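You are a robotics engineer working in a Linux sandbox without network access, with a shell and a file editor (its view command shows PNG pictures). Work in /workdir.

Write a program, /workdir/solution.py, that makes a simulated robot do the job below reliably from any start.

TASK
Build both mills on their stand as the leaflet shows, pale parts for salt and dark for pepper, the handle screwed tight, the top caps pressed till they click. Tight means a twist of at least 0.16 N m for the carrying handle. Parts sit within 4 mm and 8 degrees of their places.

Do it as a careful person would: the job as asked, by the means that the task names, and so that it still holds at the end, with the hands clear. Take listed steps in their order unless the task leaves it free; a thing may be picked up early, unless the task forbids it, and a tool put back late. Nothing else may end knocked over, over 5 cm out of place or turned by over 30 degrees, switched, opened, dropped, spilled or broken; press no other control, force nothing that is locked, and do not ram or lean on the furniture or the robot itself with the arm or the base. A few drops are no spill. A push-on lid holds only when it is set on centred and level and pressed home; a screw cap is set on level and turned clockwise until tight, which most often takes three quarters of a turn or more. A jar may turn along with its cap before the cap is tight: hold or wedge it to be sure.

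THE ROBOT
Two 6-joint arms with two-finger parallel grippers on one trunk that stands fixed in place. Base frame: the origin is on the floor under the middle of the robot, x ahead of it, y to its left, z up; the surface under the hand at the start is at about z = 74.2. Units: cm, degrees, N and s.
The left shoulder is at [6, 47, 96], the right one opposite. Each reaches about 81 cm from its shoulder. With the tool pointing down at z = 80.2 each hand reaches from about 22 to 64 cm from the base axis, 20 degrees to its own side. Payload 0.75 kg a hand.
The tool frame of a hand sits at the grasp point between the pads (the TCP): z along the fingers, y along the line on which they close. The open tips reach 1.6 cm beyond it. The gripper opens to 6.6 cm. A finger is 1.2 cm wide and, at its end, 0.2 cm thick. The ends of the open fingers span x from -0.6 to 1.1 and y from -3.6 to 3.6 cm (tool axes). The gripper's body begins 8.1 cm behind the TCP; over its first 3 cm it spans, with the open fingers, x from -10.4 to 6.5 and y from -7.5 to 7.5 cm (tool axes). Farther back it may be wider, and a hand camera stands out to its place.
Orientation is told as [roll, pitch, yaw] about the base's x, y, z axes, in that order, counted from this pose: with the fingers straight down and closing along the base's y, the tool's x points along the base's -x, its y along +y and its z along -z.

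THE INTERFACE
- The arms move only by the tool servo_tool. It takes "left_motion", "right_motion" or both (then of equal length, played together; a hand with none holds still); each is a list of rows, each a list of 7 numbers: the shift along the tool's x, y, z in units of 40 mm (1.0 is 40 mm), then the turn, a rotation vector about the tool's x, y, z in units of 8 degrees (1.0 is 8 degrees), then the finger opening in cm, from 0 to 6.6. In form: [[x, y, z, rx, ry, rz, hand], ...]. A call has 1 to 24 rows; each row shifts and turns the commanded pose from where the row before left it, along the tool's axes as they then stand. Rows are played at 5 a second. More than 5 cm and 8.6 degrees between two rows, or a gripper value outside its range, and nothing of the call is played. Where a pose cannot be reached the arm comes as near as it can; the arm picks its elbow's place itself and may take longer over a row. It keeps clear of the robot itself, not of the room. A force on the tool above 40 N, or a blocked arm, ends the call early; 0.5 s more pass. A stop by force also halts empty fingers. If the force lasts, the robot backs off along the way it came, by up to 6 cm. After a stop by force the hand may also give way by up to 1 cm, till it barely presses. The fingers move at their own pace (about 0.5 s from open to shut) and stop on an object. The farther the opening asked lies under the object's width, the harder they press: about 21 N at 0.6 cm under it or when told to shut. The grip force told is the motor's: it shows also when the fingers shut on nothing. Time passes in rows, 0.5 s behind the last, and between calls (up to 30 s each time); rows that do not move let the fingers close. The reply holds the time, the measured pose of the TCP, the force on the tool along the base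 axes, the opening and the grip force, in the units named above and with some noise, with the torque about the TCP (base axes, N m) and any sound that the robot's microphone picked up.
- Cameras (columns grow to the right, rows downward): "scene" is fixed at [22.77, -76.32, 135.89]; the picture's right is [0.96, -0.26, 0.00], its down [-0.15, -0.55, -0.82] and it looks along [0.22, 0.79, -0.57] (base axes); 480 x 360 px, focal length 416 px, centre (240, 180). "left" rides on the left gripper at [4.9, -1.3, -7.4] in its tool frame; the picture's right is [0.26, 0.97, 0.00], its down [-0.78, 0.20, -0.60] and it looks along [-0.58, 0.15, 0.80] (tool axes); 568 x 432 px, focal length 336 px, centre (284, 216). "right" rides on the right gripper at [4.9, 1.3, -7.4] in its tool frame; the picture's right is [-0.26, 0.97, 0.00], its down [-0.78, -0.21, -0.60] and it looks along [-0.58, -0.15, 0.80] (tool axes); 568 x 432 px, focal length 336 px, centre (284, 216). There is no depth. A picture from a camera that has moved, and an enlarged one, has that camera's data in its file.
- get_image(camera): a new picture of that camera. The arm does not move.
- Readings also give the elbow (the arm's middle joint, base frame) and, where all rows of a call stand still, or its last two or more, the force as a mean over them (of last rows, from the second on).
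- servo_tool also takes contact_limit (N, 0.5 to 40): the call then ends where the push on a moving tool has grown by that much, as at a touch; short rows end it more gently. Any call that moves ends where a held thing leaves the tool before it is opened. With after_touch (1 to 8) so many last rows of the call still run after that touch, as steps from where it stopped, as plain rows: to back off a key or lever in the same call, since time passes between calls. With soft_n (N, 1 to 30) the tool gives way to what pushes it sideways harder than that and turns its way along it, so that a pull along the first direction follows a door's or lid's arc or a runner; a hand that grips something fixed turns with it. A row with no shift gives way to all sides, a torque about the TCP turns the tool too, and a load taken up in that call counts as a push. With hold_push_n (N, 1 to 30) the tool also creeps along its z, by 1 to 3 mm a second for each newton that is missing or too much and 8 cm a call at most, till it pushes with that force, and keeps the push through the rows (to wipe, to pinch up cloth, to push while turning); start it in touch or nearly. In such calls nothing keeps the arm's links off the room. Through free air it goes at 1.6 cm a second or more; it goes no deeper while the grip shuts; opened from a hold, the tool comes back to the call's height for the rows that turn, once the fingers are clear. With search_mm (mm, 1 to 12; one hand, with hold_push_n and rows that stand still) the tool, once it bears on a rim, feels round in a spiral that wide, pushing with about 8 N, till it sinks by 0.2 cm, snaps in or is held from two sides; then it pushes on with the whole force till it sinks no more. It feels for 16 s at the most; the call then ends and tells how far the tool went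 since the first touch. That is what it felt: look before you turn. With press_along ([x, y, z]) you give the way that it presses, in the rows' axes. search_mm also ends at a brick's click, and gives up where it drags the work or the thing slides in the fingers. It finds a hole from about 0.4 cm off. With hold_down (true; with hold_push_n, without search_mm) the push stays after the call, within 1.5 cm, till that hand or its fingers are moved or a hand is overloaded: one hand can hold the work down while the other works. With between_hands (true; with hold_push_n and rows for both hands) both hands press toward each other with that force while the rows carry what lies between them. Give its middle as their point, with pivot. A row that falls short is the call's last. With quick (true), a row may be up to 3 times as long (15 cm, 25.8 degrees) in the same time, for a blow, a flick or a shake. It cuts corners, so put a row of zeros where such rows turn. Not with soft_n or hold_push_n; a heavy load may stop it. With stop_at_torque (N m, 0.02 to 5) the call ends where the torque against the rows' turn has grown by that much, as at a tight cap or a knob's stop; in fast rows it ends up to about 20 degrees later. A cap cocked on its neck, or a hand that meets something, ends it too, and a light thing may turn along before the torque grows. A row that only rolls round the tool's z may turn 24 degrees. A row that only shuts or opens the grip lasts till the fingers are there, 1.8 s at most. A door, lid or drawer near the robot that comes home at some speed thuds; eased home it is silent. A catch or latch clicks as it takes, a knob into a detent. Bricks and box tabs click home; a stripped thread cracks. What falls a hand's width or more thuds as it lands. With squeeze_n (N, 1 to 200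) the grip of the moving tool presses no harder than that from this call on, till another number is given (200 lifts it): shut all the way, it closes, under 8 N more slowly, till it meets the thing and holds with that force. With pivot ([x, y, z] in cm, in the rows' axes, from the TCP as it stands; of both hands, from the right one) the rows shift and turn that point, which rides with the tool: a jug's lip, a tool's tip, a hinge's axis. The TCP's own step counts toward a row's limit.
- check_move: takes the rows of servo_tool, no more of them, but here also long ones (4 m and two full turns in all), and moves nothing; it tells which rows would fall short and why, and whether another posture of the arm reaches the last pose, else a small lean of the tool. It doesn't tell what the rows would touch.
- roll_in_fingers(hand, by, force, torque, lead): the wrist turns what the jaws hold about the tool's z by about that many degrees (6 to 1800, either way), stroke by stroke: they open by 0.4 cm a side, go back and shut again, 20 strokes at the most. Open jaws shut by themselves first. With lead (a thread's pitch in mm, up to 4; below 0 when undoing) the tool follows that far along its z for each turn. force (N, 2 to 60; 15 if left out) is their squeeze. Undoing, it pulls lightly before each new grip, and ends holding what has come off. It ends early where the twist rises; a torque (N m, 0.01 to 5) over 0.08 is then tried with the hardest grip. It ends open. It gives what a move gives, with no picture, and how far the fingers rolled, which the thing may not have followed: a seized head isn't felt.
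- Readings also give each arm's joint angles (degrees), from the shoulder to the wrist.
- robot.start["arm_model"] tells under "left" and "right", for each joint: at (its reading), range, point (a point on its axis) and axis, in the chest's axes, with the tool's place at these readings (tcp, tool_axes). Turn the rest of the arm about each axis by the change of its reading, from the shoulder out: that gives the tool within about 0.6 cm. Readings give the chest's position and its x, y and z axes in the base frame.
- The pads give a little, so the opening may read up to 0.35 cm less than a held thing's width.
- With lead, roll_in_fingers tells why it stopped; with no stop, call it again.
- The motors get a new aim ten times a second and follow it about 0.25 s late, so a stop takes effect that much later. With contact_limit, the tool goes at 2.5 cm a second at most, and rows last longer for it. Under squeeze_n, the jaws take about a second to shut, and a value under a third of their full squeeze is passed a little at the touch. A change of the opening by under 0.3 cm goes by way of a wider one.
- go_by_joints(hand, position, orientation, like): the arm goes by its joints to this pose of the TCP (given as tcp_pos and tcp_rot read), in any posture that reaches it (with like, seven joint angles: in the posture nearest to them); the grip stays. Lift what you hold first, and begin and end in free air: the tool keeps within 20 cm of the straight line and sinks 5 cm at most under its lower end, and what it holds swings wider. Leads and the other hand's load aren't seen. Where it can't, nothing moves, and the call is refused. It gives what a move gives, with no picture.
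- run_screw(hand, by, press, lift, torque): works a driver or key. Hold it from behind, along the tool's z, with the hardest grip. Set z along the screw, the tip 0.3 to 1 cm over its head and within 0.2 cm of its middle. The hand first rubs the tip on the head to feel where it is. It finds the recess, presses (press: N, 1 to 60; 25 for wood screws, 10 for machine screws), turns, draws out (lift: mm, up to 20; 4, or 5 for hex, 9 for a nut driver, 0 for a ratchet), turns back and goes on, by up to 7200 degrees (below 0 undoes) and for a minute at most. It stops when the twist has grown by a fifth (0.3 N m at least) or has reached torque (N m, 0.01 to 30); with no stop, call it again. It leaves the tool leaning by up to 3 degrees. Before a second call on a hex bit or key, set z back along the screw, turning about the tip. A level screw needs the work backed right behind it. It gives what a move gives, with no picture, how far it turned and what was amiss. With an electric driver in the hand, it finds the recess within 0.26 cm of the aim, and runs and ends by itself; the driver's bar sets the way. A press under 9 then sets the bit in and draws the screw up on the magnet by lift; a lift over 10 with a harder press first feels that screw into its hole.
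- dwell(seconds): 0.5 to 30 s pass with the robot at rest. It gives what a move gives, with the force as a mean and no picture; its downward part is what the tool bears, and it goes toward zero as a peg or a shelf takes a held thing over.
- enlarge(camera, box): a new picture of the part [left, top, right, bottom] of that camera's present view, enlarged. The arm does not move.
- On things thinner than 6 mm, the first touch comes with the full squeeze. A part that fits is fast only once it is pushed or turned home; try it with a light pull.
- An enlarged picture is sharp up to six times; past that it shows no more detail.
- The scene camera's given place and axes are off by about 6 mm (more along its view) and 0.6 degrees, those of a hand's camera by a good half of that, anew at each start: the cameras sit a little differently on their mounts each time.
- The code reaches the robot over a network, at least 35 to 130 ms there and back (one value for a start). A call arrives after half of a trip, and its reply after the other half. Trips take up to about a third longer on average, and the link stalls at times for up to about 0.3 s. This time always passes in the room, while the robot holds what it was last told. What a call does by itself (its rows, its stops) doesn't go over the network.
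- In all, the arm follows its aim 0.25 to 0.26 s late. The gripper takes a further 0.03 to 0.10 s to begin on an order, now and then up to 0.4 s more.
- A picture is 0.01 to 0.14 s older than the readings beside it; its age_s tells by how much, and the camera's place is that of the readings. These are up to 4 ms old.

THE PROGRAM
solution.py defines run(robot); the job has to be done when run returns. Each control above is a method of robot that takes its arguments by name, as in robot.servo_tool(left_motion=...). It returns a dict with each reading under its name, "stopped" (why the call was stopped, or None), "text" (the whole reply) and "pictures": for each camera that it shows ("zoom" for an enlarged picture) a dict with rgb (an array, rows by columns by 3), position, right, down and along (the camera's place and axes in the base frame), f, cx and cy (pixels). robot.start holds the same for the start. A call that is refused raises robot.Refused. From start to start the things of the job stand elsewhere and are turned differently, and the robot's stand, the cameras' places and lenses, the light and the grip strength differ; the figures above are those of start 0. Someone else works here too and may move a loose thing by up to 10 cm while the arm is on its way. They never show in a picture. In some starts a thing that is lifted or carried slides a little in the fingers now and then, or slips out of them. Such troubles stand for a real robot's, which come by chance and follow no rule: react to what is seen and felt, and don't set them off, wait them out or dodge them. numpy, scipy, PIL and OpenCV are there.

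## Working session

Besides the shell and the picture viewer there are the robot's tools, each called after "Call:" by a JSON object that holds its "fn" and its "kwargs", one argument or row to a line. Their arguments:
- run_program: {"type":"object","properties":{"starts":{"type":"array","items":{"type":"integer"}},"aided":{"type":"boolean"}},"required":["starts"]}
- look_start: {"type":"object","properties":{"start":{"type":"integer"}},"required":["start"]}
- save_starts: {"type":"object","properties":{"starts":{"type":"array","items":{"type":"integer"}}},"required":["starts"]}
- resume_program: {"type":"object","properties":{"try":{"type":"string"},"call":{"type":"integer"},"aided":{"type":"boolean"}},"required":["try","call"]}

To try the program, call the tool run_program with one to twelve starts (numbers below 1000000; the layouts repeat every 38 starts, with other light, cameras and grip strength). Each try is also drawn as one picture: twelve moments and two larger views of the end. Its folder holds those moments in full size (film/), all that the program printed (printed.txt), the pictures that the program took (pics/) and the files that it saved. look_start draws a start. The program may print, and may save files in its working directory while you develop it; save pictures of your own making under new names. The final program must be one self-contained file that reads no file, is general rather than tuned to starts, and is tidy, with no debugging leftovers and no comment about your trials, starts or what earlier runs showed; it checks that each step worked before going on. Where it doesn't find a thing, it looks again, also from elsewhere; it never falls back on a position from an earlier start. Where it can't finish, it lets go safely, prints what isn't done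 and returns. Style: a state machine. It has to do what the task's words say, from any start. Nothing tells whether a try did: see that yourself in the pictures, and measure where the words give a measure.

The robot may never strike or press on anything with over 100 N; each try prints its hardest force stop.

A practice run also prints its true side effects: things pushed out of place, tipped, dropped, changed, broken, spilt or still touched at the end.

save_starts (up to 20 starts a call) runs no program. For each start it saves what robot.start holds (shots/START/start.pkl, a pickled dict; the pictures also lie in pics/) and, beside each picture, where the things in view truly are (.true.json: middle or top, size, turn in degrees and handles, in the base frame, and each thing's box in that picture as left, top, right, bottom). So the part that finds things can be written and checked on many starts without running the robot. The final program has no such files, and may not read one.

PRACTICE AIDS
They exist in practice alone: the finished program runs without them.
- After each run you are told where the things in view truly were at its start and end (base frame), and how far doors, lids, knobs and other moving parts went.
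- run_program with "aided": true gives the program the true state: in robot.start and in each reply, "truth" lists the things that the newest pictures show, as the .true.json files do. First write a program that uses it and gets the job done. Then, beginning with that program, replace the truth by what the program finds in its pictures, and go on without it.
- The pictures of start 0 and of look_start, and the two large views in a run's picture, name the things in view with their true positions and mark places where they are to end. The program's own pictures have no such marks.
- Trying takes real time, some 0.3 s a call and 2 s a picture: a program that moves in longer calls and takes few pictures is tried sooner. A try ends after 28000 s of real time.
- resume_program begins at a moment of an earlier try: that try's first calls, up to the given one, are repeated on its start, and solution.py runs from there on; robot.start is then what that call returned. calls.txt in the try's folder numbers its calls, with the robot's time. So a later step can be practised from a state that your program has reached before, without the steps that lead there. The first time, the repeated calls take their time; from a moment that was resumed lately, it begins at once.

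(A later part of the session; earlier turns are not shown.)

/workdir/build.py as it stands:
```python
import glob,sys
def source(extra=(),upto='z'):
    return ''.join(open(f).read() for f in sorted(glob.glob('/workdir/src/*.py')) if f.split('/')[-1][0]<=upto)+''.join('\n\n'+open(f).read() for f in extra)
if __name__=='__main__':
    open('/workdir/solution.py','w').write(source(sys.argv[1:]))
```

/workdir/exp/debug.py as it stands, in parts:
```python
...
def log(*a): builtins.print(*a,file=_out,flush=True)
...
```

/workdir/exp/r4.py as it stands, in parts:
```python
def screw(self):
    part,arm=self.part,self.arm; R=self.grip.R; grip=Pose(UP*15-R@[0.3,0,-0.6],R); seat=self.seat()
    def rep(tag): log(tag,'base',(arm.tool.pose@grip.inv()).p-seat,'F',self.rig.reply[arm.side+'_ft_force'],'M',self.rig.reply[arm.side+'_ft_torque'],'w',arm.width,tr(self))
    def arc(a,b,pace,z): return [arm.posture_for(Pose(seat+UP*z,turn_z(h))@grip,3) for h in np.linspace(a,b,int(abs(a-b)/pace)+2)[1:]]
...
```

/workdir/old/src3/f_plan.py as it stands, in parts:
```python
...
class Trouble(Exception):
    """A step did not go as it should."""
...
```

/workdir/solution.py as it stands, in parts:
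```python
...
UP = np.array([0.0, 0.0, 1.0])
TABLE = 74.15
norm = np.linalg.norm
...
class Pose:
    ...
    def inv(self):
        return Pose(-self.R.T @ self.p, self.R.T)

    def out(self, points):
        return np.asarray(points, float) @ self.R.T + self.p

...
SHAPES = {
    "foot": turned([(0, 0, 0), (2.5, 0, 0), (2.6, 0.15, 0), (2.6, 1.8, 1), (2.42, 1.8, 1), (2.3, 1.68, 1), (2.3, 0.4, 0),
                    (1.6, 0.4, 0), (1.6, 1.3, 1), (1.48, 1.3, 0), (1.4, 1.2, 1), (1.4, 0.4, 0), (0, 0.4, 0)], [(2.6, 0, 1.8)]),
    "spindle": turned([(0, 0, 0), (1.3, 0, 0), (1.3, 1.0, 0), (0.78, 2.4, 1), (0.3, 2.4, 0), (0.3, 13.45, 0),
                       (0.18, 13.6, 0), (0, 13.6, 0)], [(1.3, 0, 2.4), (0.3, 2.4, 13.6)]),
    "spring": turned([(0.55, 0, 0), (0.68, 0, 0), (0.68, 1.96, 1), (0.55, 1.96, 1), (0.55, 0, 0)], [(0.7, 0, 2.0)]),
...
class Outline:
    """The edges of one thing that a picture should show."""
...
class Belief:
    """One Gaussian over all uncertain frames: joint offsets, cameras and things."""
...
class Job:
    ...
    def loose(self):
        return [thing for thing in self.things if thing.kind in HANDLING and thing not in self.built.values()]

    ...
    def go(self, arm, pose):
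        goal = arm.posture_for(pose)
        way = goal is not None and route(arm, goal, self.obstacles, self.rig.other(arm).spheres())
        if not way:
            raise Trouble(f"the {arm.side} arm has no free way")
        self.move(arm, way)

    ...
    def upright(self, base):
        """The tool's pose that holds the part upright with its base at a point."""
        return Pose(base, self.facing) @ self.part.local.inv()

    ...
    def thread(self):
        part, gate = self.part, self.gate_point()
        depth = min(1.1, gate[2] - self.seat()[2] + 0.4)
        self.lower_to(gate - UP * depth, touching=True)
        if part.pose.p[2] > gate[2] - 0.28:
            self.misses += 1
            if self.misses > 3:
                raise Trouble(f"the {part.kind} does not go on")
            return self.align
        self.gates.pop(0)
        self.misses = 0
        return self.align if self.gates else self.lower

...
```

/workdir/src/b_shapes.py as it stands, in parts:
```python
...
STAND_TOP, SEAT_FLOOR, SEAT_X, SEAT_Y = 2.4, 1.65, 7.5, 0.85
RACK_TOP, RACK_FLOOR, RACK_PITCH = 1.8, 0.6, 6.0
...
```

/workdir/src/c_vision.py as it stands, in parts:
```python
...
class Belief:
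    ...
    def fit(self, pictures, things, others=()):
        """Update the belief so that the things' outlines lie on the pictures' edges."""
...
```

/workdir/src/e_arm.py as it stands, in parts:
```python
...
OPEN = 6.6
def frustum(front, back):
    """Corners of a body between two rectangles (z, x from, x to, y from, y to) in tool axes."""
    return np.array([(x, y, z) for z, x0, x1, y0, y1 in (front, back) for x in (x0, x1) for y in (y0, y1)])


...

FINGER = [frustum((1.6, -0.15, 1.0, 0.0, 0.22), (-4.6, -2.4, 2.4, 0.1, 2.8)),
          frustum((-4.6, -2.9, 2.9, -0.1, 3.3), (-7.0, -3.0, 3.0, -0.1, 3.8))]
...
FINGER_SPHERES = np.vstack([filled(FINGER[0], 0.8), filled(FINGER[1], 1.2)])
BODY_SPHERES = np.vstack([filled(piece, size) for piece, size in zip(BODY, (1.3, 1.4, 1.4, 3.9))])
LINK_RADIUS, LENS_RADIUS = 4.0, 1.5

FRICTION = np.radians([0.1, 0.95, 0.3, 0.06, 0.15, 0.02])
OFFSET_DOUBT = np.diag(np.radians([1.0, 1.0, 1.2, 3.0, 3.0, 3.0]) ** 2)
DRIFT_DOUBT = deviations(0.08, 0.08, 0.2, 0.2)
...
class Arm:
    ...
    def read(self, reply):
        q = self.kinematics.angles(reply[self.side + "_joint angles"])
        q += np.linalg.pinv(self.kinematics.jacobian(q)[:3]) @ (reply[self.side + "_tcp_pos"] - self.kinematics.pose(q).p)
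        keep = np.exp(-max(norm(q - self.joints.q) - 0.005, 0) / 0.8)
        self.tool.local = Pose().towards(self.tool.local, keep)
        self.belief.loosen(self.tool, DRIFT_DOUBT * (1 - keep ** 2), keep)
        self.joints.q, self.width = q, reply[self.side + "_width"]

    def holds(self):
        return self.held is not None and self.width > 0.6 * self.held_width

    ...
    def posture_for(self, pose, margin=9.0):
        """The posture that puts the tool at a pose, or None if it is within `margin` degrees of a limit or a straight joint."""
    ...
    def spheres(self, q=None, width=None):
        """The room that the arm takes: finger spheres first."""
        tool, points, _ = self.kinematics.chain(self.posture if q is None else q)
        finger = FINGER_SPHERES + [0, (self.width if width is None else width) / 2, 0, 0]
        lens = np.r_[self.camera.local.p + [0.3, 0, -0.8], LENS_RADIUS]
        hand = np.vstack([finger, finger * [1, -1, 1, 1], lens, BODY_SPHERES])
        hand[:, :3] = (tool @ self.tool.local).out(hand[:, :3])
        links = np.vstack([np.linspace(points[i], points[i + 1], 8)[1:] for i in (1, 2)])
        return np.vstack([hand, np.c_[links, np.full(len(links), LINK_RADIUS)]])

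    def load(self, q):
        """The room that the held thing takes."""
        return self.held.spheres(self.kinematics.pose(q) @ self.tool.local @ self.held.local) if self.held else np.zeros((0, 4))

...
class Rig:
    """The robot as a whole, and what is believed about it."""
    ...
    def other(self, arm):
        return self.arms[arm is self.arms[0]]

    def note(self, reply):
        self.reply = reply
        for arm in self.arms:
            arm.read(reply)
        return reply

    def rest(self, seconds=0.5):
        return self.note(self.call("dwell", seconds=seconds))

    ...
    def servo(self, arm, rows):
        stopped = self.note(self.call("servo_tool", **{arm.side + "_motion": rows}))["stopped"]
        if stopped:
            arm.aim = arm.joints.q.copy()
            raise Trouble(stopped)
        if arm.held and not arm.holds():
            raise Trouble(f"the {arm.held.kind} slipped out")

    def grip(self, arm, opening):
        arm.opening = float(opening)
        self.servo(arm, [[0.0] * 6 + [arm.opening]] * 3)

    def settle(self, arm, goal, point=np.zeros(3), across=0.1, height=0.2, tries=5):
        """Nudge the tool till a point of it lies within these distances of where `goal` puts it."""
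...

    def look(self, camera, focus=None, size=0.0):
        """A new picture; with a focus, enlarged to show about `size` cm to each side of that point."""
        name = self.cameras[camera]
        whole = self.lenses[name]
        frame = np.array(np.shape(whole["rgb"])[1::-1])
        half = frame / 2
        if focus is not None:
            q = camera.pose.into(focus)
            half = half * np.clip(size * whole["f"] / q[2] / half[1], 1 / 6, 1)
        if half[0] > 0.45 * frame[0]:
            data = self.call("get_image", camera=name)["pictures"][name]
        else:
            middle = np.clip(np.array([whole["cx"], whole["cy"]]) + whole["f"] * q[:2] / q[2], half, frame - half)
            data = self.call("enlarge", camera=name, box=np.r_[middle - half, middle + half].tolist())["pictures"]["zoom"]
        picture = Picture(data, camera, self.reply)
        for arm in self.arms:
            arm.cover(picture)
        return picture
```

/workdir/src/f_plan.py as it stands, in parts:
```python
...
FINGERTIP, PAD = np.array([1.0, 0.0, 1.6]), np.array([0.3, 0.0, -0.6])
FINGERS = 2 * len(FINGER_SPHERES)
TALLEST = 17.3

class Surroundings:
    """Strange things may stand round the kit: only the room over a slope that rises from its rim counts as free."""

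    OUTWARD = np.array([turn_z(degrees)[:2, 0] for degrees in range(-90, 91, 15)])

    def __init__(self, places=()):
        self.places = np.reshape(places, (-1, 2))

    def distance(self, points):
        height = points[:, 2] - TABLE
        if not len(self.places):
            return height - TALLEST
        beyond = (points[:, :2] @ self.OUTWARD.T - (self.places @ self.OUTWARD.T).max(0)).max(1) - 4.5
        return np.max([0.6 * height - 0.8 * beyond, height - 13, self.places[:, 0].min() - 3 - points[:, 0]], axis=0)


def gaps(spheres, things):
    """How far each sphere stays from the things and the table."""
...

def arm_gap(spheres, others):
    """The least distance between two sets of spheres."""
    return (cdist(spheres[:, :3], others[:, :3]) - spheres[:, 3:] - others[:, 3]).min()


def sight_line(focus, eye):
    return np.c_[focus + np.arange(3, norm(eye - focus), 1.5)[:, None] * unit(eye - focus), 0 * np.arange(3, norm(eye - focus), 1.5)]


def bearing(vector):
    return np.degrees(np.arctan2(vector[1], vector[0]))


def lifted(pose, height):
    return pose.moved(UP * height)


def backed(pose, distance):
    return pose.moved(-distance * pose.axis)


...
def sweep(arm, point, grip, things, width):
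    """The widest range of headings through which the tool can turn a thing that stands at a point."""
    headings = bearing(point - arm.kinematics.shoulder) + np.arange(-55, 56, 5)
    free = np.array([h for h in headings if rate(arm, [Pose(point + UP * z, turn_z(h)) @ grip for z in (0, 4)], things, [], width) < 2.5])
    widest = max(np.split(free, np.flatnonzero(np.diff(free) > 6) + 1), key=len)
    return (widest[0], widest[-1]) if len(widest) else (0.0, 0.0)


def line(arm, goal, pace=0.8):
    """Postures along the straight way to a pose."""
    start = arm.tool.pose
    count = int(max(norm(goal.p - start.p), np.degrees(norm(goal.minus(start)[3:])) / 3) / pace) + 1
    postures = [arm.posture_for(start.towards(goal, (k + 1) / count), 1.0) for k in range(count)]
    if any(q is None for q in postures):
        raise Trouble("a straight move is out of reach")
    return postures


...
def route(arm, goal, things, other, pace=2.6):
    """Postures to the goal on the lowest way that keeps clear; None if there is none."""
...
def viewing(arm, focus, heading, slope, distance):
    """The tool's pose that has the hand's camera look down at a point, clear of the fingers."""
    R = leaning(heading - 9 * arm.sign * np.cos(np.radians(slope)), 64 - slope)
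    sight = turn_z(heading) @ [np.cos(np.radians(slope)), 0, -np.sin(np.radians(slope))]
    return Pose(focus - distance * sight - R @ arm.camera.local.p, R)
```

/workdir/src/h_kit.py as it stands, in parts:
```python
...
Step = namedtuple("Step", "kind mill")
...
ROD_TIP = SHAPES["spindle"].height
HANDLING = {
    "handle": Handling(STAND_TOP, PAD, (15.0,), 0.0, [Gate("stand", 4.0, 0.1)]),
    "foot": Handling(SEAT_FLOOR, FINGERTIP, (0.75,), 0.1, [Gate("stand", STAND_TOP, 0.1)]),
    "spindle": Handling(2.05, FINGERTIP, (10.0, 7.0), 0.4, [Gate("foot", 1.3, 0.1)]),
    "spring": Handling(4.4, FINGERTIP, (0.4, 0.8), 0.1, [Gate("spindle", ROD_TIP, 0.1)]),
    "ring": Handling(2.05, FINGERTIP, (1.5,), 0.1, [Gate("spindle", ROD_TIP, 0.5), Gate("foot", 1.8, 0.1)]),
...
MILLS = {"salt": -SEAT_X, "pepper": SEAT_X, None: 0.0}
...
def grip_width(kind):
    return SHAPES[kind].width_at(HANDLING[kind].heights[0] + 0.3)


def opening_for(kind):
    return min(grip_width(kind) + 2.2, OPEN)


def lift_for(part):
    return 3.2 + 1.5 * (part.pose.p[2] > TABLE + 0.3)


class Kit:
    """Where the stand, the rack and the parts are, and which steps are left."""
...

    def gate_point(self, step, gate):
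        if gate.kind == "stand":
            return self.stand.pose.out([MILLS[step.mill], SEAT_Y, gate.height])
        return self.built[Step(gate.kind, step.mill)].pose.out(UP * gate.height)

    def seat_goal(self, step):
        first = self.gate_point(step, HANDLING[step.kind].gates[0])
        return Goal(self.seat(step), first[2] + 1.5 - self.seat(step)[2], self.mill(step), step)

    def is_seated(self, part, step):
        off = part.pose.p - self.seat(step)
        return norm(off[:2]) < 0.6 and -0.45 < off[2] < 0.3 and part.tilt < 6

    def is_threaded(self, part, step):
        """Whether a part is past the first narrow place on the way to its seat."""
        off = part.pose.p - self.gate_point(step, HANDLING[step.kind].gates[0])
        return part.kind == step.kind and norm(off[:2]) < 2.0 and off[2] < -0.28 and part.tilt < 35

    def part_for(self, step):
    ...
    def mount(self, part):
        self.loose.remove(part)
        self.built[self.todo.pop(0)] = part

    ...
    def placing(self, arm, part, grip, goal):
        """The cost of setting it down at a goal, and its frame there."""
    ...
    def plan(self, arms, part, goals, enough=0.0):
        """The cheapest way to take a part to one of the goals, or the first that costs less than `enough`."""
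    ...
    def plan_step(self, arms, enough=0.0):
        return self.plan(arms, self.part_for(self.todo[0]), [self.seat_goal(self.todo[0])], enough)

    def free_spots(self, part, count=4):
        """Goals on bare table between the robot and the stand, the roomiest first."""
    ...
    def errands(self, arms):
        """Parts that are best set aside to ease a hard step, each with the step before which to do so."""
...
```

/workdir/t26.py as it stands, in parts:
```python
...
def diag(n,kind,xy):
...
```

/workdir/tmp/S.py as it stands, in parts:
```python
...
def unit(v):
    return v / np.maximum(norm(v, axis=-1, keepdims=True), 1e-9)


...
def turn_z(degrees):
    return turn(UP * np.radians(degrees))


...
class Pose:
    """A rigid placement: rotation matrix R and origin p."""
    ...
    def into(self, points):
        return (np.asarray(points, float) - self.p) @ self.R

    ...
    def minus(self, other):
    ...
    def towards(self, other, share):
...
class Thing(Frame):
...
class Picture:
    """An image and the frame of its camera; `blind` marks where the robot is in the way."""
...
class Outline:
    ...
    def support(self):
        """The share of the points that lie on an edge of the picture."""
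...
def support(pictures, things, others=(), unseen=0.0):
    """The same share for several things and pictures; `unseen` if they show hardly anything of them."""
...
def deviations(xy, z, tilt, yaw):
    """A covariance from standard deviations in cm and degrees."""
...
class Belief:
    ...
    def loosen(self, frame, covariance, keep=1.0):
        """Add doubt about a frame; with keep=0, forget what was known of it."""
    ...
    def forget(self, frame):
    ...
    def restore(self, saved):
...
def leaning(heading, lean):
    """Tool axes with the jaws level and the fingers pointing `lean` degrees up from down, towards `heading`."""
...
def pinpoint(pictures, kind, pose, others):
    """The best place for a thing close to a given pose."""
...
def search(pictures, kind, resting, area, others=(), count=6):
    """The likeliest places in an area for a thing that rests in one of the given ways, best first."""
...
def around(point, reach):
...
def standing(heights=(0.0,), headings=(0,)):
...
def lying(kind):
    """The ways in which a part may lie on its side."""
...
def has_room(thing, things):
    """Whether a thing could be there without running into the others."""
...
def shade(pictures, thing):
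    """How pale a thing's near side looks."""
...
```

```bash
cd /workdir && cat > src/i_survey.py <<'EOF'


# --------------------------------------------------------------------------------------
# Looking over the whole table
# --------------------------------------------------------------------------------------

PRESENT, CLEAR = 0.42, 0.52
TILES = [(x, y) for x in (36, 58) for y in (-20, 18)]
# Where a hand looks, from which way and how steeply: x, y, heading, slope (mirrored for the right hand).
VIEWS = ((40, 8, -45, 50), (35, 24, -75, 60), (50, 24, -90, 60), (45, 8, -90, 60), (33, 10, -15, 80),
         (40, 16, 30, 60), (50, 24, 60, 60), (58, 10, -25, 45))


def doubt(thing):
    """How far a thing may have strayed unnoticed from where it is believed to be."""
    if thing.kind not in HANDLING:
        return deviations(0.05, 0.01, 0.05, 0.2)
    if isinstance(thing.parent, Thing):
        return deviations(0.05, 0.03, 0.3, 0.01)
    if thing.parent:
        lever = np.eye(6)
        lever[:3, 3:] = np.cross(np.eye(3), thing.local.p - HANDLING[thing.kind].contact).T
        return lever @ np.diag(np.r_[0.12, 0.05, 0.12, np.radians([0.6, 1.5, 0.6])] ** 2) @ lever.T
    if thing.tilt > 45:
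        return deviations(0.15, 0.05, 1.0, 3.0)
    return deviations(0.15, 0.03, 2.0 if thing.kind == "head" else 0.2, 0.01)


class Survey:
    """Pictures from all round, in which the kit is found anew."""

    def __init__(self, rig, kit, pictures):
        self.rig, self.belief, self.kit, self.pictures = rig, rig.belief, kit, pictures

    def taken_by(self, camera):
        return [picture for picture in self.pictures if picture.camera is camera]

    def recall(self):
        """Fit each picture with the arms as they then stood; then aim each again with all that was learnt."""
        now = self.rig.reply
        for learning, picture in product((True, False), self.pictures):
            self.rig.note(picture.readings)
            saved = self.belief.saved()
            self.belief.fit([picture], self.kit.things)
            if not learning:
                self.belief.restore(saved)
        self.rig.note(now)

    def find_fingers(self):
        """Fit each hand's camera to its own dark fingers, the one thing that all its pictures share."""
        for arm in self.rig.arms:
            palest = np.max([picture.rgb for picture in self.taken_by(arm.camera)], axis=0)
            self.belief.fit([Picture(dict(self.rig.lenses[arm.side], rgb=palest), arm.camera)],
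                            [Thing("open fingers", Pose(), arm.tool)])

    def find_stand(self):
        stand, overhead = self.kit.stand, self.taken_by(self.rig.scene)
        saved, fixed = self.belief.saved(), [stand, *self.kit.built.values()]
        for pictures in (None, overhead, self.pictures):
            if pictures:
                stand.local = search(pictures, "stand", standing(headings=range(-120, -59, 3)), STAND_AREA)[0].thing.pose
                self.belief.loosen(stand, deviations(1.5, 0.03, 0.1, 2.0), keep=0)
            else:
                self.belief.loosen(stand, 25 * doubt(stand))
            self.belief.fit(overhead, fixed)
            if support(overhead, [stand], fixed) > PRESENT:
                return
            self.belief.restore(saved)
        raise Trouble("the stand is not to be seen")

    def find_rack(self):
        spindles = [thing.pose.p for thing in self.kit.loose if thing.kind == "spindle"]
        if spindles and not self.kit.racks:
            rack = search(self.pictures, "rack", standing(headings=range(0, 180, 4)), around(spindles[0], 11), self.kit.things)[0].thing
            self.belief.loosen(rack, 25 * doubt(rack))
            self.kit.racks.append(rack)
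        for thing in self.kit.loose:
            if thing.kind in RACKED and thing.tilt < 4 and thing.pose.p[2] < TABLE + 1:
                racked = any(rack.distance(thing.pose.p[None] + UP) < -0.5 for rack in self.kit.racks)
                thing.local = Pose([*thing.pose.p[:2], TABLE + RACK_FLOOR * racked])

    def strays(self, lost, reach):
        """Where a part that was lost may have got to: on its side, on the stand, or part way to its seat."""
        step, things, area = self.kit.todo[0], self.kit.things, around(lost.middle, reach)
        finds = search(self.pictures, lost.kind, lying(lost.kind) + standing([STAND_TOP]), area, things)
        finds = [find for find in finds if find.thing.tilt > 45 or self.kit.stand.distance(find.thing.pose.p[None] - UP) < 0]
        goal = self.kit.seat_goal(step)
        if lost.kind == step.kind and norm((lost.pose.p - goal.point)[:2]) < 4:
            finds += [pinpoint(self.pictures, lost.kind, Pose(goal.point + UP * z), things) for z in np.arange(0, goal.rise, 0.15)]
        return finds

    def find_parts(self, lost, reach, refuted):
        """Replace the loose parts by the best finds that have room beside each other."""
        kit, earlier = self.kit, self.kit.loose
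        kit.loose, wanted = [], Counter(step.kind for step in kit.todo)
        for thing in earlier:
            self.belief.forget(thing)
        self.recall()
        finds = self.strays(lost, reach) if lost and lost.kind in wanted else []
        finds += [pinpoint(self.pictures, thing.kind, thing.pose, kit.things) for thing in earlier]
        for kind in wanted:
            finds += search(self.pictures, kind, standing((0.0, RACK_FLOOR) if kind in RACKED else (0.0,)), WORK_AREA, kit.things)

        def trust(find):
            return find.score / 2 ** sum(thing.kind == find.thing.kind and norm(thing.middle - find.thing.middle) < 1.5 for thing in refuted)

        for _, thing in sorted(finds, key=trust, reverse=True):
            if wanted[thing.kind] and has_room(thing, kit.loose if kit.is_threaded(thing, kit.todo[0]) else kit.things):
                wanted[thing.kind] -= 1
                kit.loose.append(thing)
        self.find_rack()
        for thing in kit.loose:
            self.belief.loosen(thing, 2 * doubt(thing) + deviations(0, 0.2, 5.0, 0) * kit.is_threaded(thing, kit.todo[0]))
        self.recall()
        for thing in kit.loose:
            thing.shade = shade(self.pictures, thing)
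EOF
cat > src/j_job.py <<'EOF'


# --------------------------------------------------------------------------------------
# The job: a state machine in which each state returns the next one
# --------------------------------------------------------------------------------------

PATIENCE = 7
FASTENED = ("handle", "cap")
STATIONS, TIGHT, MOST_TURNING = 9, 0.17, 3000


class Job:
    def __init__(self, robot):
        self.rig, self.kit = Rig(robot), Kit()
        self.belief, self.arms = self.rig.belief, self.rig.arms
        self.arm, self.part, self.goal, self.grip, self.facing = self.arms[0], None, None, None, None
        self.gates, self.misses, self.watched_from = [], 0, []
        self.headings, self.twists, self.turned = [], [], 0.0
        self.errands, self.fast, self.refuted = None, set(), []
        self.troubles, self.surveyed = 0, False

    def run(self):
        state = self.survey
        while state:
            state = self.advance(state)

    def advance(self, state):
        try:
            return state()
        except Trouble as trouble:
            print(f"Trouble in '{state.__name__}': {trouble}")
            self.troubles, self.surveyed = self.troubles + 1, False
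            return self.recover if self.troubles < PATIENCE + 4 else self.report

    # ---- Moving ----

    @property
    def obstacles(self):
        return self.kit.obstacles(self.arm.held)

    def go(self, arm, pose):
        goal = arm.posture_for(pose, 5.0)
        way = goal is not None and route(arm, goal, self.obstacles, self.rig.other(arm).spheres())
        if not way:
            raise Trouble(f"the {arm.side} arm has no free way")
        self.rig.play(arm, way)

    def park(self, arm):
        home = Pose([24, 33 * arm.sign, TABLE + 30], leaning(-38 * arm.sign, 15))
        if norm(arm.tool.pose.p - home.p) > 3:
            arm.opening = OPEN
            self.go(arm, home)

    def park_both(self):
        for arm in (self.rig.other(self.arm), self.arm)[::(-1) ** self.troubles]:
            self.park(arm)

    def upright(self, base):
        """The tool's pose that holds the part upright with its base at a point."""
        return Pose(base, self.facing) @ self.part.local.inv()

    def bring_to(self, base, touching=False):
        """Take the held part straight to a point, in stages that each start from where it really got."""
        start = self.part.pose.p
        count = int(norm(base - start) / 3.0) + 1
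        for k in range(count):
            self.rig.play(self.arm, line(self.arm, self.upright(start + (base - start) * (k + 1) / count), 0.4), touching)

    def swing_to(self, heading, height, touching=False):
        """Take the tool round the handle's axis."""
        arm = self.arm
        now = bearing(arm.tool.pose.R @ self.grip.R[0])
        poses = [Pose(self.goal.point + UP * height, turn_z(h)) @ self.grip
                 for h in np.linspace(now, heading, int(abs(heading - now) / (4 if touching else 7)) + 2)[1:]]
        self.rig.play(arm, postures_for(arm, poses), touching)
        return poses[-1]

    def attach(self, thing, parent, covariance):
        thing.local, thing.parent = parent.pose.inv() @ thing.pose if parent else thing.pose, parent
        self.belief.loosen(thing, covariance, keep=0)

    def let_go(self, opening):
        arm, held = self.arm, self.arm.held
        arm.held = None
        if held:
            self.attach(held, self.kit.stand if self.goal.step else None, deviations(0.1, 0.15, 1.0, 0.01))
        self.rig.grip(arm, opening)

    # ---- Seeing ----

    def views(self, focus, size):
        """Pictures from the working hand, and enlarged ones from each other camera that can see a point."""
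        others = [self.rig.other(self.arm).camera, self.rig.scene]
        return [self.rig.look(self.arm.camera)] + [self.rig.look(camera, focus, size) for camera in others if self.rig.sees(camera, focus)]

    def observe(self, pictures, subjects):
        """Fit the belief to pictures, with ever more doubt till they bear the subjects out; how well they do."""
        things, saved, best = self.kit.things, self.belief.saved(), (-np.inf,)
        for scale in (1, 3, 8):
            self.belief.restore(saved)
            for thing in subjects:
                self.belief.loosen(thing, scale ** 2 * doubt(thing))
            for arm in self.arms:
                self.belief.loosen(arm.tool, (scale - 1) ** 2 * DRIFT_DOUBT)
            self.belief.fit(pictures, things)
            of_things = [support(pictures, [thing], things) for thing in subjects]
            shares = of_things + [support([picture], subjects, things, CLEAR) for picture in pictures]
            worth = np.mean(shares) + min(shares) - 0.1 * np.log(scale)
            if worth > best[0]:
                best = (worth, min(of_things), self.belief.saved())
            if min(shares) >= CLEAR:
                break
        self.belief.restore(best[2])
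        for picture in pictures:
            picture.pose = picture.camera.pose
        return best[1]

    def confirm(self, pictures, *others):
        """Make sure that the part, and the others, are where they are believed to be."""
        if self.observe(pictures, [self.part, *others]) < PRESENT - 0.02 * self.troubles:
            self.refuted.append(copy(self.part))
            raise Trouble(f"the {self.part.kind} is not seen where it should be")

    def watch(self, focus):
        """Bring the idle hand's camera to where it sees a point across the other view of it."""
        worker, arm = self.arm, self.rig.other(self.arm)
        busy = np.vstack([worker.spheres(), worker.spheres()[:-LINKS] - np.r_[UP * (self.part.pose.p - self.goal.point), 0]])
        overhead = self.part.kind == "handle"
        other_eye = (self.rig.scene if overhead else worker.camera).pose.p
        screens = self.kit.obstacles(self.part, *self.goal.near)
        choices = []
        for change, slope, distance in product(range(-60, 61, 15), (15, 28, 42), (22, 29)):
            heading = bearing(focus - arm.kinematics.shoulder) + change
            pose = viewing(arm, focus, heading, slope, distance)
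            q = arm.posture_for(pose)
            if q is None:
                continue
            spheres, sight = arm.spheres(q), sight_line(focus, pose.out(arm.camera.local.p))
            if gaps(spheres, self.obstacles).min() < 2 or arm_gap(spheres, busy) < 4:
                continue
            free = min(gaps(sight, screens).min(), arm_gap(sight[1:], worker.spheres()) + 1)
            across = abs(np.sin(np.radians(abs(heading - bearing(focus - other_eye)) - 10)))
            hiding = overhead and arm_gap(sight_line(focus, other_eye), spheres) < 1.5
            tried = any(abs(heading - earlier) < 25 for earlier in self.watched_from)
            choices.append((3 * across + 0.6 * min(free, 2.5) - 0.03 * distance - abs(slope - 25) / 40 - abs(change) / 120
                            - 2 * hiding - 3 * tried, heading, pose))
        for _, heading, pose in sorted(choices, key=lambda choice: -choice[0])[:6]:
            way = route(arm, arm.posture_for(pose), self.obstacles, np.vstack([worker.spheres(), worker.load(worker.posture)]))
            if way:
                self.watched_from.append(heading)
                return self.rig.play(arm, way)

    # ---- States ----

    def survey(self):
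        """Look over the table from many places, from other ones after trouble, and find the kit."""
        rig, kit = self.rig, self.kit
        self.park_both()
        if self.troubles >= PATIENCE:
            return self.report
        aside = min(self.troubles, 1) * turn_z(140 * self.troubles)[0]
        pictures = [rig.look(rig.scene, [x, y, TABLE + 3] + aside, 14) for x, y in TILES]
        known, kit.surroundings = kit.surroundings.places, Surroundings()
        try:
            for arm in self.arms:
                for x, y, heading, slope in VIEWS:
                    pose = viewing(arm, [x, y * arm.sign, TABLE] + 3 * aside, (heading + 12 * aside[0]) * arm.sign, slope, 38)
                    if arm.posture_for(pose, 5.0) is not None:
                        self.go(arm, pose)
                        pictures.append(rig.look(arm.camera))
                self.park(arm)
            survey = Survey(rig, kit, pictures)
            survey.find_fingers()
            survey.find_stand()
            survey.find_parts(self.part, 12 * (1 + self.troubles // 3), self.refuted)
            known = np.vstack([known, [thing.pose.p[:2] for thing in kit.things]])
        finally:
            kit.surroundings = Surroundings(known)
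        self.errands, self.surveyed = None, True
        return self.choose

    def choose(self):
        """Settle which part is taken next, by which hand and how."""
        kit = self.kit
        if not kit.todo:
            return self.finish
        if not self.surveyed:
            return self.survey
        step, part = kit.todo[0], kit.part_for(kit.todo[0])
        if part is None:
            raise Trouble(f"no {step.kind} is found")
        if self.errands is None:
            self.errands = kit.errands(self.arms)
        for kit.surroundings.rim in Surroundings.RIMS:
            plans = [kit.plan(self.arms, thing, kit.free_spots(thing)) for thing, due in self.errands.items() if due == step]
            plans = [plan for plan in plans + [kit.plan_step(self.arms)] if plan.cost < np.inf]
            if plans:
                _, self.part, self.goal, self.arm, self.grip, self.facing = plans[0]
                return self.approach
        self.part = part
        raise Trouble(f"no hand can take the {step.kind}")

    def grasp_pose(self):
        return Pose(self.part.pose.p, self.facing) @ self.grip

    def approach(self):
        """Come up to the part, and see at two distances that it is still there."""
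        arm, part, planned = self.arm, self.part, self.part.pose.p
        self.park(self.rig.other(arm))
        arm.opening = opening_for(part.kind)
        self.go(arm, backed(self.grasp_pose(), 6.5))
        for distance in (2.5, None):
            pictures = [self.rig.look(arm.camera)]
            self.confirm(pictures)
            if norm(part.pose.p - planned) > 0.6:
                self.errands = None
                return self.withdraw
            if distance:
                self.rig.play(arm, line(arm, backed(self.grasp_pose(), distance)))
        return self.inspect if self.is_done() else self.grasp

    def withdraw(self):
        self.rig.play(self.arm, line(self.arm, backed(self.arm.tool.pose, 3)))
        return self.choose

    def grasp(self):
        arm, part, pose = self.arm, self.part, self.grasp_pose()
        self.rig.rest()
        self.rig.play(arm, line(arm, pose))
        self.rig.settle(arm, pose, HANDLING[part.kind].contact, across=0.15, height=0.12)
        self.rig.grip(arm, 0)
        width = grip_width(part.kind)
        if abs(arm.width + 0.15 - width) > min(0.6, width / 2):
            raise Trouble(f"the fingers shut to {arm.width:.1f} cm on the {part.kind}")
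        threaded, lift = self.goal.step and self.kit.is_threaded(part, self.goal.step), lift_for(part)
        part.local, part.parent = Pose(part.pose.p, self.facing), None
        self.attach(part, arm.tool, np.diag(np.r_[0.15, 0.06, 0.15, np.radians([1.0, 2.0, 1.0])] ** 2))
        part.local.p[1] = 0
        arm.held, arm.held_width, self.rig.heard = part, arm.width, ""
        self.gates, self.misses = HANDLING[part.kind].gates[bool(threaded):] if self.goal.step else [], 0
        if threaded:
            self.facing = turn_z(bearing(self.facing[:, 0]))
            return self.align if self.gates else self.lower
        self.rig.play(arm, line(arm, lifted(arm.tool.pose, lift)))
        return self.carry

    def carry(self):
        part, goal = self.part, self.goal
        cost, frame = self.kit.placing(self.arm, part, part.local.inv(), goal)
        if cost == np.inf:
            cost, frame = self.kit.placing(self.arm, part, self.grip, goal)
        self.facing = frame.R
        self.go(self.arm, self.upright(goal.point + UP * (goal.rise + 0.8)))
        if self.gates:
            return self.align
        self.confirm(self.views(part.middle, 8))
        return self.lower

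    def gate(self):
        """The thing that forms the next narrow place, and the middle of that place."""
        return self.kit.guide(self.goal.step, self.gates[0]), self.kit.gate_point(self.goal.step, self.gates[0])

    def align(self):
        """Hold the part just above the next narrow place, and centre it by sight."""
        arm, part, play = self.arm, self.part, self.gates[0].play
        guide, point = self.gate()
        self.bring_to(point + UP * 1.6)
        if not self.misses:
            self.watched_from = []
        if self.misses != 1:
            self.watch(point + UP)
        for thing in self.goal.near:
            self.belief.loosen(thing, doubt(thing))
        for _ in range(4):
            before = self.gate()[1] - part.pose.p
            if self.observe(self.views(self.gate()[1] + UP, 4.5), [part, guide]) < PRESENT - 0.03 * (self.misses + self.troubles):
                return self.missed("is not seen clearly")
            change = norm(self.gate()[1] - part.pose.p - before)
            self.rig.rest()
            self.rig.settle(arm, self.upright(self.gate()[1] + UP * 0.5), part.local.p, across=play)
            if change < 0.15 + play:
                break
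        return self.thread

    def missed(self, how):
        self.misses += 1
        if self.misses > 4:
            raise Trouble(f"the {self.part.kind} {how}")
        return self.align

    def thread(self):
        """Lower the part through the narrow place, and check that it has passed."""
        part, (guide, point) = self.part, self.gate()
        self.bring_to(point - UP * min(1.1, point[2] - self.goal.point[2] + 0.4), touching=True)
        if self.goal.point[2] + 1.5 < part.pose.p[2] < point[2] - 0.28:
            self.observe(self.views(point, 4.5), [part])
        off = part.pose.p - self.gate()[1]
        if off[2] > -0.28 or norm(off[:2]) > self.gates[0].play + 0.6:
            return self.missed("does not go on")
        self.gates, self.misses = self.gates[1:], 0
        return self.align if self.gates else self.lower

    def lower(self):
        part, seat = self.part, self.goal.point
        guide = self.goal.step and self.kit.guide(self.goal.step, HANDLING[part.kind].gates[-1])
        if guide:
            seat = self.kit.seat(self.goal.step) if guide is self.kit.stand else guide.pose.out(UP * (seat[2] - guide.pose.p[2]))
        if part.pose.p[2] > seat[2] + 1.5:
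            self.bring_to(seat + UP)
        if guide and part.kind in FASTENED:
            return self.engage if part.kind == "handle" else self.press
        if part.pose.p[2] > seat[2] + 0.15:
            self.bring_to(seat - UP * 0.3, touching=True)
        return self.release

    def engage(self):
        """Give the handle its first part turn on the stud."""
        self.goal = self.kit.seat_goal(self.goal.step)
        low, high = sweep(self.arm, self.goal.point, self.grip, self.obstacles, opening_for("handle"))
        if high - low < 25:
            raise Trouble("there is no room to turn the handle")
        self.headings, self.twists = np.linspace(high, low, STATIONS + 1), []
        self.swing_to(low, 0.1, touching=True)
        self.park(self.rig.other(self.arm))
        return self.regrip

    def regrip(self):
        """Swing back for the next stroke. The first runs with open fingers, to learn the joints' own friction."""
        self.let_go(opening_for("handle"))
        self.confirm([self.rig.look(self.arm.camera)], self.kit.stand)
        self.goal = self.kit.seat_goal(self.goal.step)
        self.rig.rest()
        self.rig.settle(self.arm, self.swing_to(self.headings[0], 0.25), PAD, across=0.15, height=0.3)
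        if self.twists:
            self.rig.grip(self.arm, 0)
            if self.arm.width < grip_width("handle") - 0.8:
                raise Trouble("the fingers missed the handle")
        return self.screw

    def screw(self):
        """One clockwise stroke; at each station the twist is compared with what it was there in the earlier strokes."""
        twists, extra = [], []
        for k, heading in enumerate(self.headings[1:]):
            self.swing_to(heading, -0.05, touching=True)
            twists.append(self.rig.reply[self.arm.side + "_ft_torque"][2])
            if self.twists:
                self.turned += self.headings[k] - heading
                extra.append(twists[k] - np.median([stroke[k] for stroke in self.twists]))
            if self.turned > 400 and sum(extra[-3:]) > 3 * TIGHT and sum(twist > TIGHT for twist in extra[-3:]) > 1:
                self.fast.add(self.goal.step)
                return self.release
        if self.turned > MOST_TURNING:
            self.turned = 0.0
            raise Trouble("the handle turns without getting tight")
        self.twists.append(twists)
        return self.regrip

    def press(self):
        """Push the cap down, harder each time, till it clicks."""
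        seat = self.kit.built[Step("spindle", self.goal.step.mill)].top - UP * (ROD_TIP + HANDLING["spindle"].seat - HANDLING["cap"].seat)
        for depth in (0.4, 0.8, 1.2, 1.6):
            if "snap" not in self.rig.heard:
                self.bring_to(seat - UP * depth, touching=True)
        self.rig.rest()
        if "snap" in self.rig.heard:
            self.fast.add(self.goal.step)
        return self.release

    def release(self):
        arm, pose = self.arm, self.arm.tool.pose
        self.let_go(opening_for(self.part.kind))
        self.rig.play(arm, line(arm, backed(pose, 4)))
        return self.inspect

    def is_done(self):
        step = self.goal.step
        return step and self.kit.is_seated(self.part, step) and (step.kind not in FASTENED or step in self.fast)

    def inspect(self):
        """See that the part is where it belongs before it counts as done."""
        part, step = self.part, self.goal.step
        self.confirm(self.views(part.middle, 8))
        if not step:
            self.errands = {thing: due for thing, due in (self.errands or {}).items() if thing is not part}
        elif self.is_done():
            self.attach(part, self.kit.stand, doubt(part) if part.parent else deviations(0.05, 0.03, 0.3, 0.01))
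            self.kit.mount(part)
            self.troubles, self.part = 0, None
        else:
            raise Trouble(f"the {part.kind} is not home")
        return self.choose

    def recover(self):
        """Set down or let go whatever is held, and draw back."""
        arm, part = self.arm, self.part
        self.rig.rest()
        on_its_way = arm.held and not (self.goal.step and self.kit.is_threaded(part, self.goal.step))
        if on_its_way and arm.holds() and self.troubles < PATIENCE + 2:
            goals = self.kit.free_spots(part)
            costs = [self.kit.placing(arm, part, part.local.inv(), goal)[0] + k for k, goal in enumerate(goals)]
            if min(costs, default=np.inf) < np.inf:
                self.goal, self.gates = goals[int(np.argmin(costs))], []
                return self.carry
        if arm.held or arm.opening == 0:
            self.let_go(opening_for(part.kind))
        if part and part.distance(arm.tool.pose.p[None]) < 3:
            self.rig.play(arm, line(arm, backed(arm.tool.pose, 4)))
        return self.survey if self.kit.todo else self.finish

    def finish(self):
        self.park_both()
        return self.report

    def report(self):
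        left = [f"{step.mill} {step.kind}" if step.mill else step.kind for step in self.kit.todo]
        print("Not done: " + ", ".join(left) if left else "Both mills are built, the handle is tight and the caps have clicked.")


def run(robot):
    Job(robot).run()
EOF
python3 - <<'EOF'
s=open('/workdir/src/h_kit.py').read()
s=s.replace('''    def gate_point(self, step, gate):
        if gate.kind == "stand":
            return self.stand.pose.out([MILLS[step.mill], SEAT_Y, gate.height])
        return self.built[Step(gate.kind, step.mill)].pose.out(UP * gate.height)
''','''    def guide(self, step, gate):
        return self.stand if gate.kind == "stand" else self.built[Step(gate.kind, step.mill)]

    def gate_point(self, step, gate):
        axis = [MILLS[step.mill], SEAT_Y] if gate.kind == "stand" else [0, 0]
        return self.guide(step, gate).pose.out([*axis, gate.height])
''')
open('/workdir/src/h_kit.py','w').write(s)
s=open('/workdir/src/f_plan.py').read()
s=s.replace('''    OUTWARD = np.array([turn_z(degrees)[:2, 0] for degrees in range(-90, 91, 15)])

    def __init__(self, places=()):
        self.places = np.reshape(places, (-1, 2))
''','''    OUTWARD = np.array([turn_z(degrees)[:2, 0] for degrees in range(-90, 91, 15)])
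    RIMS = (4.5, 8.0, 12.0)

    def __init__(self, places=()):
        self.places, self.rim = np.reshape(places, (-1, 2)), self.RIMS[0]
''').replace(".max(0)).max(1) - 4.5",".max(0)).max(1) - self.rim")
s=s.replace('''def arm_gap(spheres, others):
    """The least distance between two sets of spheres."""
    return (cdist(spheres[:, :3], others[:, :3]) - spheres[:, 3:] - others[:, 3]).min()


def sight_line(focus, eye):
    return np.c_[focus + np.arange(3, norm(eye - focus), 1.5)[:, None] * unit(eye - focus), 0 * np.arange(3, norm(eye - focus), 1.5)]


''','')
s=s.replace('''FINGERS = 2 * len(FINGER_SPHERES)
''','')
s=s.replace('''def line(arm, goal, pace=0.8):
    """Postures along the straight way to a pose."""
    start = arm.tool.pose
    count = int(max(norm(goal.p - start.p), np.degrees(norm(goal.minus(start)[3:])) / 3) / pace) + 1
    postures = [arm.posture_for(start.towards(goal, (k + 1) / count), 1.0) for k in range(count)]
    if any(q is None for q in postures):
        raise Trouble("a straight move is out of reach")
    return postures
''','''def postures_for(arm, poses):
    postures = [arm.posture_for(pose, 1.0) for pose in poses]
    if any(q is None for q in postures):
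        raise Trouble(f"a move is out of the {arm.side} arm's reach")
    return postures


def line(arm, goal, pace=0.8):
    """Postures along the straight way to a pose."""
    start = arm.tool.pose
    count = int(max(norm(goal.p - start.p), np.degrees(norm(goal.minus(start)[3:])) / 3) / pace) + 1
    return postures_for(arm, [start.towards(goal, (k + 1) / count) for k in range(count)])
''')
open('/workdir/src/f_plan.py','w').write(s)
s=open('/workdir/src/e_arm.py').read()
s=s.replace('''FINGER = [frustum(''','''def arm_gap(spheres, others):
    """The least distance between two sets of spheres."""
    return (cdist(spheres[:, :3], others[:, :3]) - spheres[:, 3:] - others[:, 3]).min()


def sight_line(focus, eye):
    steps = np.arange(3, norm(eye - focus), 1.5)[:, None]
    return np.c_[focus + steps * unit(eye - focus), 0 * steps]


FINGER = [frustum(''')
s=s.replace('''LINK_RADIUS, LENS_RADIUS = 4.0, 1.5
''','''LINK_RADIUS, LENS_RADIUS = 4.0, 1.5
FINGERS, LINKS = 2 * len(FINGER_SPHERES), 14
''').replace("np.linspace(points[i], points[i + 1], 8)[1:]","np.linspace(points[i], points[i + 1], LINKS // 2 + 1)[1:]")
s=s.replace('''        if stopped:
            arm.aim = arm.joints.q.copy()
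''','''        if stopped:
            arm.aim = arm.joints.q.copy()
            if "left the tool" in stopped:
                arm.held_width = np.inf
''')
s=s.replace('''    def look(self, camera, focus=None, size=0.0):''','''    def sees(self, camera, point):
        """Whether a point lies in a camera's field, with no other arm in between."""
        lens, q = self.lenses[self.cameras[camera]], camera.pose.into(point)
        sight = sight_line(point, camera.pose.p)
        return (np.abs(q[:2]) * lens["f"] < 0.9 * q[2] * np.array([lens["cx"], lens["cy"]])).all() and all(
            arm_gap(sight, arm.spheres()[FINGERS:]) > 0 for arm in self.arms if arm.camera is not camera)

    def look(self, camera, focus=None, size=0.0):''')
open('/workdir/src/e_arm.py','w').write(s)
EOF
grep -n "standing\|self.gates\b" src/j_job.py | head
```

```text
17:        self.gates, self.misses, self.watched_from = [], 0, []
240:        self.gates, self.misses = HANDLING[part.kind].gates[bool(threaded):] if self.goal.step else [], 0
243:            return self.align if self.gates else self.lower
254:        if self.gates:
261:        return self.kit.guide(self.goal.step, self.gates[0]), self.kit.gate_point(self.goal.step, self.gates[0])
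265:        arm, part, play = self.arm, self.part, self.gates[0].play
298:        if off[2] > -0.28 or norm(off[:2]) > self.gates[0].play + 0.6:
300:        self.gates, self.misses = self.gates[1:], 0
301:        return self.align if self.gates else self.lower
402:                self.goal, self.gates = goals[int(np.argmin(costs))], []
```

```bash
cd /workdir && python3 - <<'EOF'
s=open('src/j_job.py').read()
def rep(a,b):
    global s
    assert a in s,a
    s=s.replace(a,b)
rep('''        self.troubles, self.surveyed = 0, False

''','''        self.troubles, self.surveyed = 0, False
        self.belief.loosen(self.kit.stand, doubt(self.kit.stand))

''')
rep('''        now = bearing(arm.tool.pose.R @ self.grip.R[0])
        poses = [Pose(self.goal.point + UP * height, turn_z(h)) @ self.grip
''','''        grip = arm.held.local.inv() if arm.held else self.grip
        now = bearing(arm.tool.pose.R @ grip.R[0])
        poses = [Pose(self.goal.point + UP * height, turn_z(h)) @ grip
''')
rep('''            self.refuted.append(copy(self.part))
            raise Trouble(f"the {self.part.kind} is not seen''','''            raise Trouble(f"the {self.part.kind} is not seen''')
rep('''            self.troubles, self.surveyed = self.troubles + 1, False
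''','''            self.troubles, self.surveyed = self.troubles + 1, False
            if state in (self.approach, self.grasp):
                self.refuted.append(copy(self.part))
''')
rep('''        if not self.surveyed:
            return self.survey''','''        if not self.surveyed or self.troubles >= PATIENCE:
            return self.survey''')
rep('''            pictures = [self.rig.look(arm.camera)]
            self.confirm(pictures)
            if norm(part.pose.p - planned) > 0.6:
                self.errands = None
                return self.withdraw
''','''            pictures = [self.rig.look(arm.camera)]
            self.confirm(pictures)
            if norm(part.pose.p - planned) > 0.6:
                return self.withdraw
''')
rep('''    def withdraw(self):
''','''    def withdraw(self):
        """Draw back from a part that is not where the grip was planned."""
        self.troubles, self.errands = self.troubles + 1, None
''')
rep('''        if self.misses > 4:
''','''        if self.misses > 4:
            self.bring_to(self.gate()[1] + UP * 2)
''')
rep('''            seat = self.kit.seat(self.goal.step) if guide is self.kit.stand else guide.pose.out(UP * (seat[2] - guide.pose.p[2]))
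''','''            seat = self.kit.seat(self.goal.step) if guide is self.kit.stand else guide.pose.out(UP * (seat[2] - guide.pose.p[2]))
            self.goal = self.goal._replace(point=seat)
''')
rep('''        self.goal = self.kit.seat_goal(self.goal.step)
        low, high''','''        low, high''')
rep('''        seat = self.kit.built[Step("spindle", self.goal.step.mill)].top - UP * (ROD_TIP + HANDLING["spindle"].seat - HANDLING["cap"].seat)
''','')
rep("self.bring_to(seat - UP * depth, touching=True)","self.bring_to(self.goal.point - UP * depth, touching=True)")
rep('''                self.fast.add(self.goal.step)
                return self.release
        if self.turned''','''                self.fast.add(self.goal.step)
                self.belief.loosen(self.part, deviations(0, 0.3, 0, 0))
                return self.release
        if self.turned''')
rep('''            self.attach(part, self.kit.stand, doubt(part) if part.parent else deviations(0.05, 0.03, 0.3, 0.01))
''','''            if not part.parent:
                self.attach(part, self.kit.stand, doubt(part))
''')
open('src/j_job.py','w').write(s)
EOF
cat > exp/debug.py <<'EOF'
import glob, pickle, builtins, os, time, traceback, sys
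np.set_printoptions(precision=2,suppress=True,linewidth=200)
_out=open('out.txt','w')
def log(*a): builtins.print(*a,file=_out,flush=True)
def print(*a): log('PRINT',*a)
class Spy:
    def __init__(s,robot): s.__dict__.update(robot=robot,start=robot.start,Refused=robot.Refused,n=0,last=None,truth=robot.start.get('truth'),known={})
    def __getattr__(s,name):
        def call(**k):
            r=getattr(s.robot,name)(**k); s.n+=1; s.last=r
            if r.get('truth'): s.truth=r['truth']
            if r.get('stopped') or r.get('heard'): log('   !!',s.n,name,r.get('stopped'),r.get('heard'))
            return r
        return call
def overlay(pic,things):
    im=pic.rgb.copy(); im[pic.blind>0,2]=np.minimum(im[pic.blind>0,2].astype(int)+35,255)
    for t in things:
        for u in Outline(pic,t,things,7.0).uv: cv2.circle(im,tuple(int(v) for v in np.round(u*8)),7,(255,0,0),-1,cv2.LINE_AA,3)
    return im if pic.camera.parent is None else im[::-1,::-1]
def truth_of(job,thing):
    c=[t for t in job.rig.robot.truth or [] if t['name'].split()[-1]==thing.kind]
    if not c: return ''
    t=min(c,key=lambda t:norm(t['centre']-thing.middle)); return 'true %s tilt %s err %s'%(t['centre'],t['tilt'],thing.middle-t['centre'])
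os.makedirs('ov',exist_ok=True); os.makedirs('ck',exist_ok=True)
FITS=[0]; _fit=Belief.fit
def fit(self,*a,**k): FITS[0]+=1; return _fit(self,*a,**k)
Belief.fit=fit
_observe=Job.observe
def observe(self,pictures,subjects):
    part=self.part; n=self.rig.robot.n; b=part.pose; f0=FITS[0]; things=self.kit.things
    if DUMP: checkpoint(self,'obs',([(p.f,p.centre,p.camera,cv2.imencode('.png',p.blind)[1]) for p in pictures],subjects))
    r=_observe(self,pictures,subjects)
    for i,p in enumerate(pictures): cv2.imwrite('ov/%04d_%d.jpg'%(n,i),overlay(p,things)[:,:,::-1])
    log('   see',n,'x%d'%(FITS[0]-f0),'%.2f'%r,''.join(self.rig.cameras[p.camera][0] for p in pictures),*['%s:%s'%(t.kind,'/'.join('%.2f(%d)'%(o.support(),len(o)) for o in (Outline(p,t,things) for p in pictures))) for t in subjects],'moved',part.pose.p-b.p,'tilt %.1f'%part.tilt,truth_of(self,part))
    return r
Job.observe=observe
_settle=Rig.settle
def settle(self,arm,goal,point=np.zeros(3),**k):
    n=self.robot.n; e0=arm.tool.pose.out(point)-goal.out(point); r=_settle(self,arm,goal,point,**k)
    log('   settle',n,'+%d'%(self.robot.n-n),e0,'->',arm.tool.pose.out(point)-goal.out(point),np.degrees(arm.tool.pose.minus(goal)[3:]),r); return r
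Rig.settle=settle
_play=Rig.play
def play(self,arm,postures,*a,**k):
    r=_play(self,arm,postures,*a,**k)
    log('      play',self.robot.n,arm.side[0],len(postures),'err',arm.joints.pose.p-arm.kinematics.pose(postures[-1]).p,np.degrees(arm.posture-postures[-1]),'F',self.reply[arm.side+'_ft_force'],'M',self.reply[arm.side+'_ft_torque'],'w',arm.width,self.reply[arm.side+'_grasp_force'])
    return r
Rig.play=play
_parts=Survey.find_parts
def find_parts(self,*a):
    n=self.rig.robot.n
    with open('ck/%04d_surveypics.pkl'%n,'wb') as f: Pick(f).dump((self.rig,self.kit,a,[(cv2.imencode('.png',p.rgb)[1],p.f,p.centre,p.camera,{k:v for k,v in p.readings.items() if k!='pictures'},cv2.imencode('.png',p.blind)[1]) for p in self.pictures]))
    _parts(self,*a); things=self.kit.things
    for i,p in enumerate(self.pictures): cv2.imwrite('ov/%04d_s%02d.jpg'%(n,i),overlay(p,things)[:,:,::-1])
    log('   FOUND',n,*['%s(%.1f,%.1f,%.1f%s) %.2f/%.1f'%(t.kind,*t.pose.p[:2],t.pose.p[2]-TABLE,' tilt %.0f'%t.tilt if t.tilt>4 else '',support(self.pictures,[t],things),t.shade) for t in things])
Survey.find_parts=find_parts
DUMP=True
class Pick(pickle.Pickler):
    def persistent_id(s,o):
        if isinstance(o,Spy): return 'robot'
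        if isinstance(o,dict) and 'rgb' in o and 'along' in o: return 'lens %s %r %r %r'%(np.shape(o['rgb']),float(o['f']),float(o['cx']),float(o['cy']))
    def reducer_override(s,o):
        if isinstance(o,type) and globals().get(o.__name__) is o and o.__module__!='builtins' and not o.__module__.startswith(('scipy','collections','itertools')): return eval,('__import__("builtins").NS["%s"]'%o.__name__,)
        if isinstance(o,Shape): return eval,('__import__("builtins").NS["SHAPES"]["%s"]'%[k for k,v in SHAPES.items() if v is o][0],)
        return NotImplemented
builtins.NS=globals()
def checkpoint(job,name,extra=None):
    with open('ck/%04d_%s.pkl'%(job.rig.robot.n,name),'wb') as f: Pick(f).dump((job,name,job.rig.robot.n,extra))
def unpickle(path,spy=None):
    def persistent(i):
        if i=='robot': return spy
        shape,rest=i[5:].split(') '); f,cx,cy=map(float,rest.split()); return dict(rgb=np.zeros(eval(shape+')'),np.uint8),f=f,cx=cx,cy=cy,along=0)
    u=pickle.Unpickler(open(path,'rb')); u.persistent_load=persistent; return u.load()
def restore(path,spy):
    job,name,n,extra=unpickle(path,spy); spy.n=n; return job,getattr(job,name)
def drive(job,state,stop=lambda job,state:False):
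    t0=time.time()
    try:
        while state and not stop(job,state):
            log(job.rig.robot.n,state.__name__,job.kit.todo[0][:] if job.kit.todo else '','t=%.0f real=%.0f cpu=%.0f'%(job.rig.reply['t'],time.time()-t0,time.process_time()))
            checkpoint(job,state.__name__); name=state.__name__; state=job.advance(state)
            if name=='choose' and state.__name__=='approach': log('   plan',job.arm.side,job.part.kind,job.part.pose.p,'lean %.0f heading %.0f'%(np.degrees(np.arccos(-job.grip.axis[2])),bearing(job.facing[:,0])),'' if job.goal.step else 'ASIDE %s'%job.goal.point,[(t.kind,s[:]) for t,s in job.errands.items()])
    except Exception: log(traceback.format_exc()); builtins.print(traceback.format_exc()[-300:])
    log('END',job.rig.robot.n,len(job.kit.todo))
def run(robot):
    job=Job(Spy(robot)); drive(job,job.survey)
EOF
python3 build.py exp/debug.py && python3 -c "
import ast;ast.parse(open('solution.py').read())" && python3 -m pyflakes solution.py 2>&1 | head; df -h /workdir | tail -1; du -sh runs
```

```text
python3.13: No module named pyflakes
/dev/vda        252G  2.4G   79G   3% /
751M	runs
```

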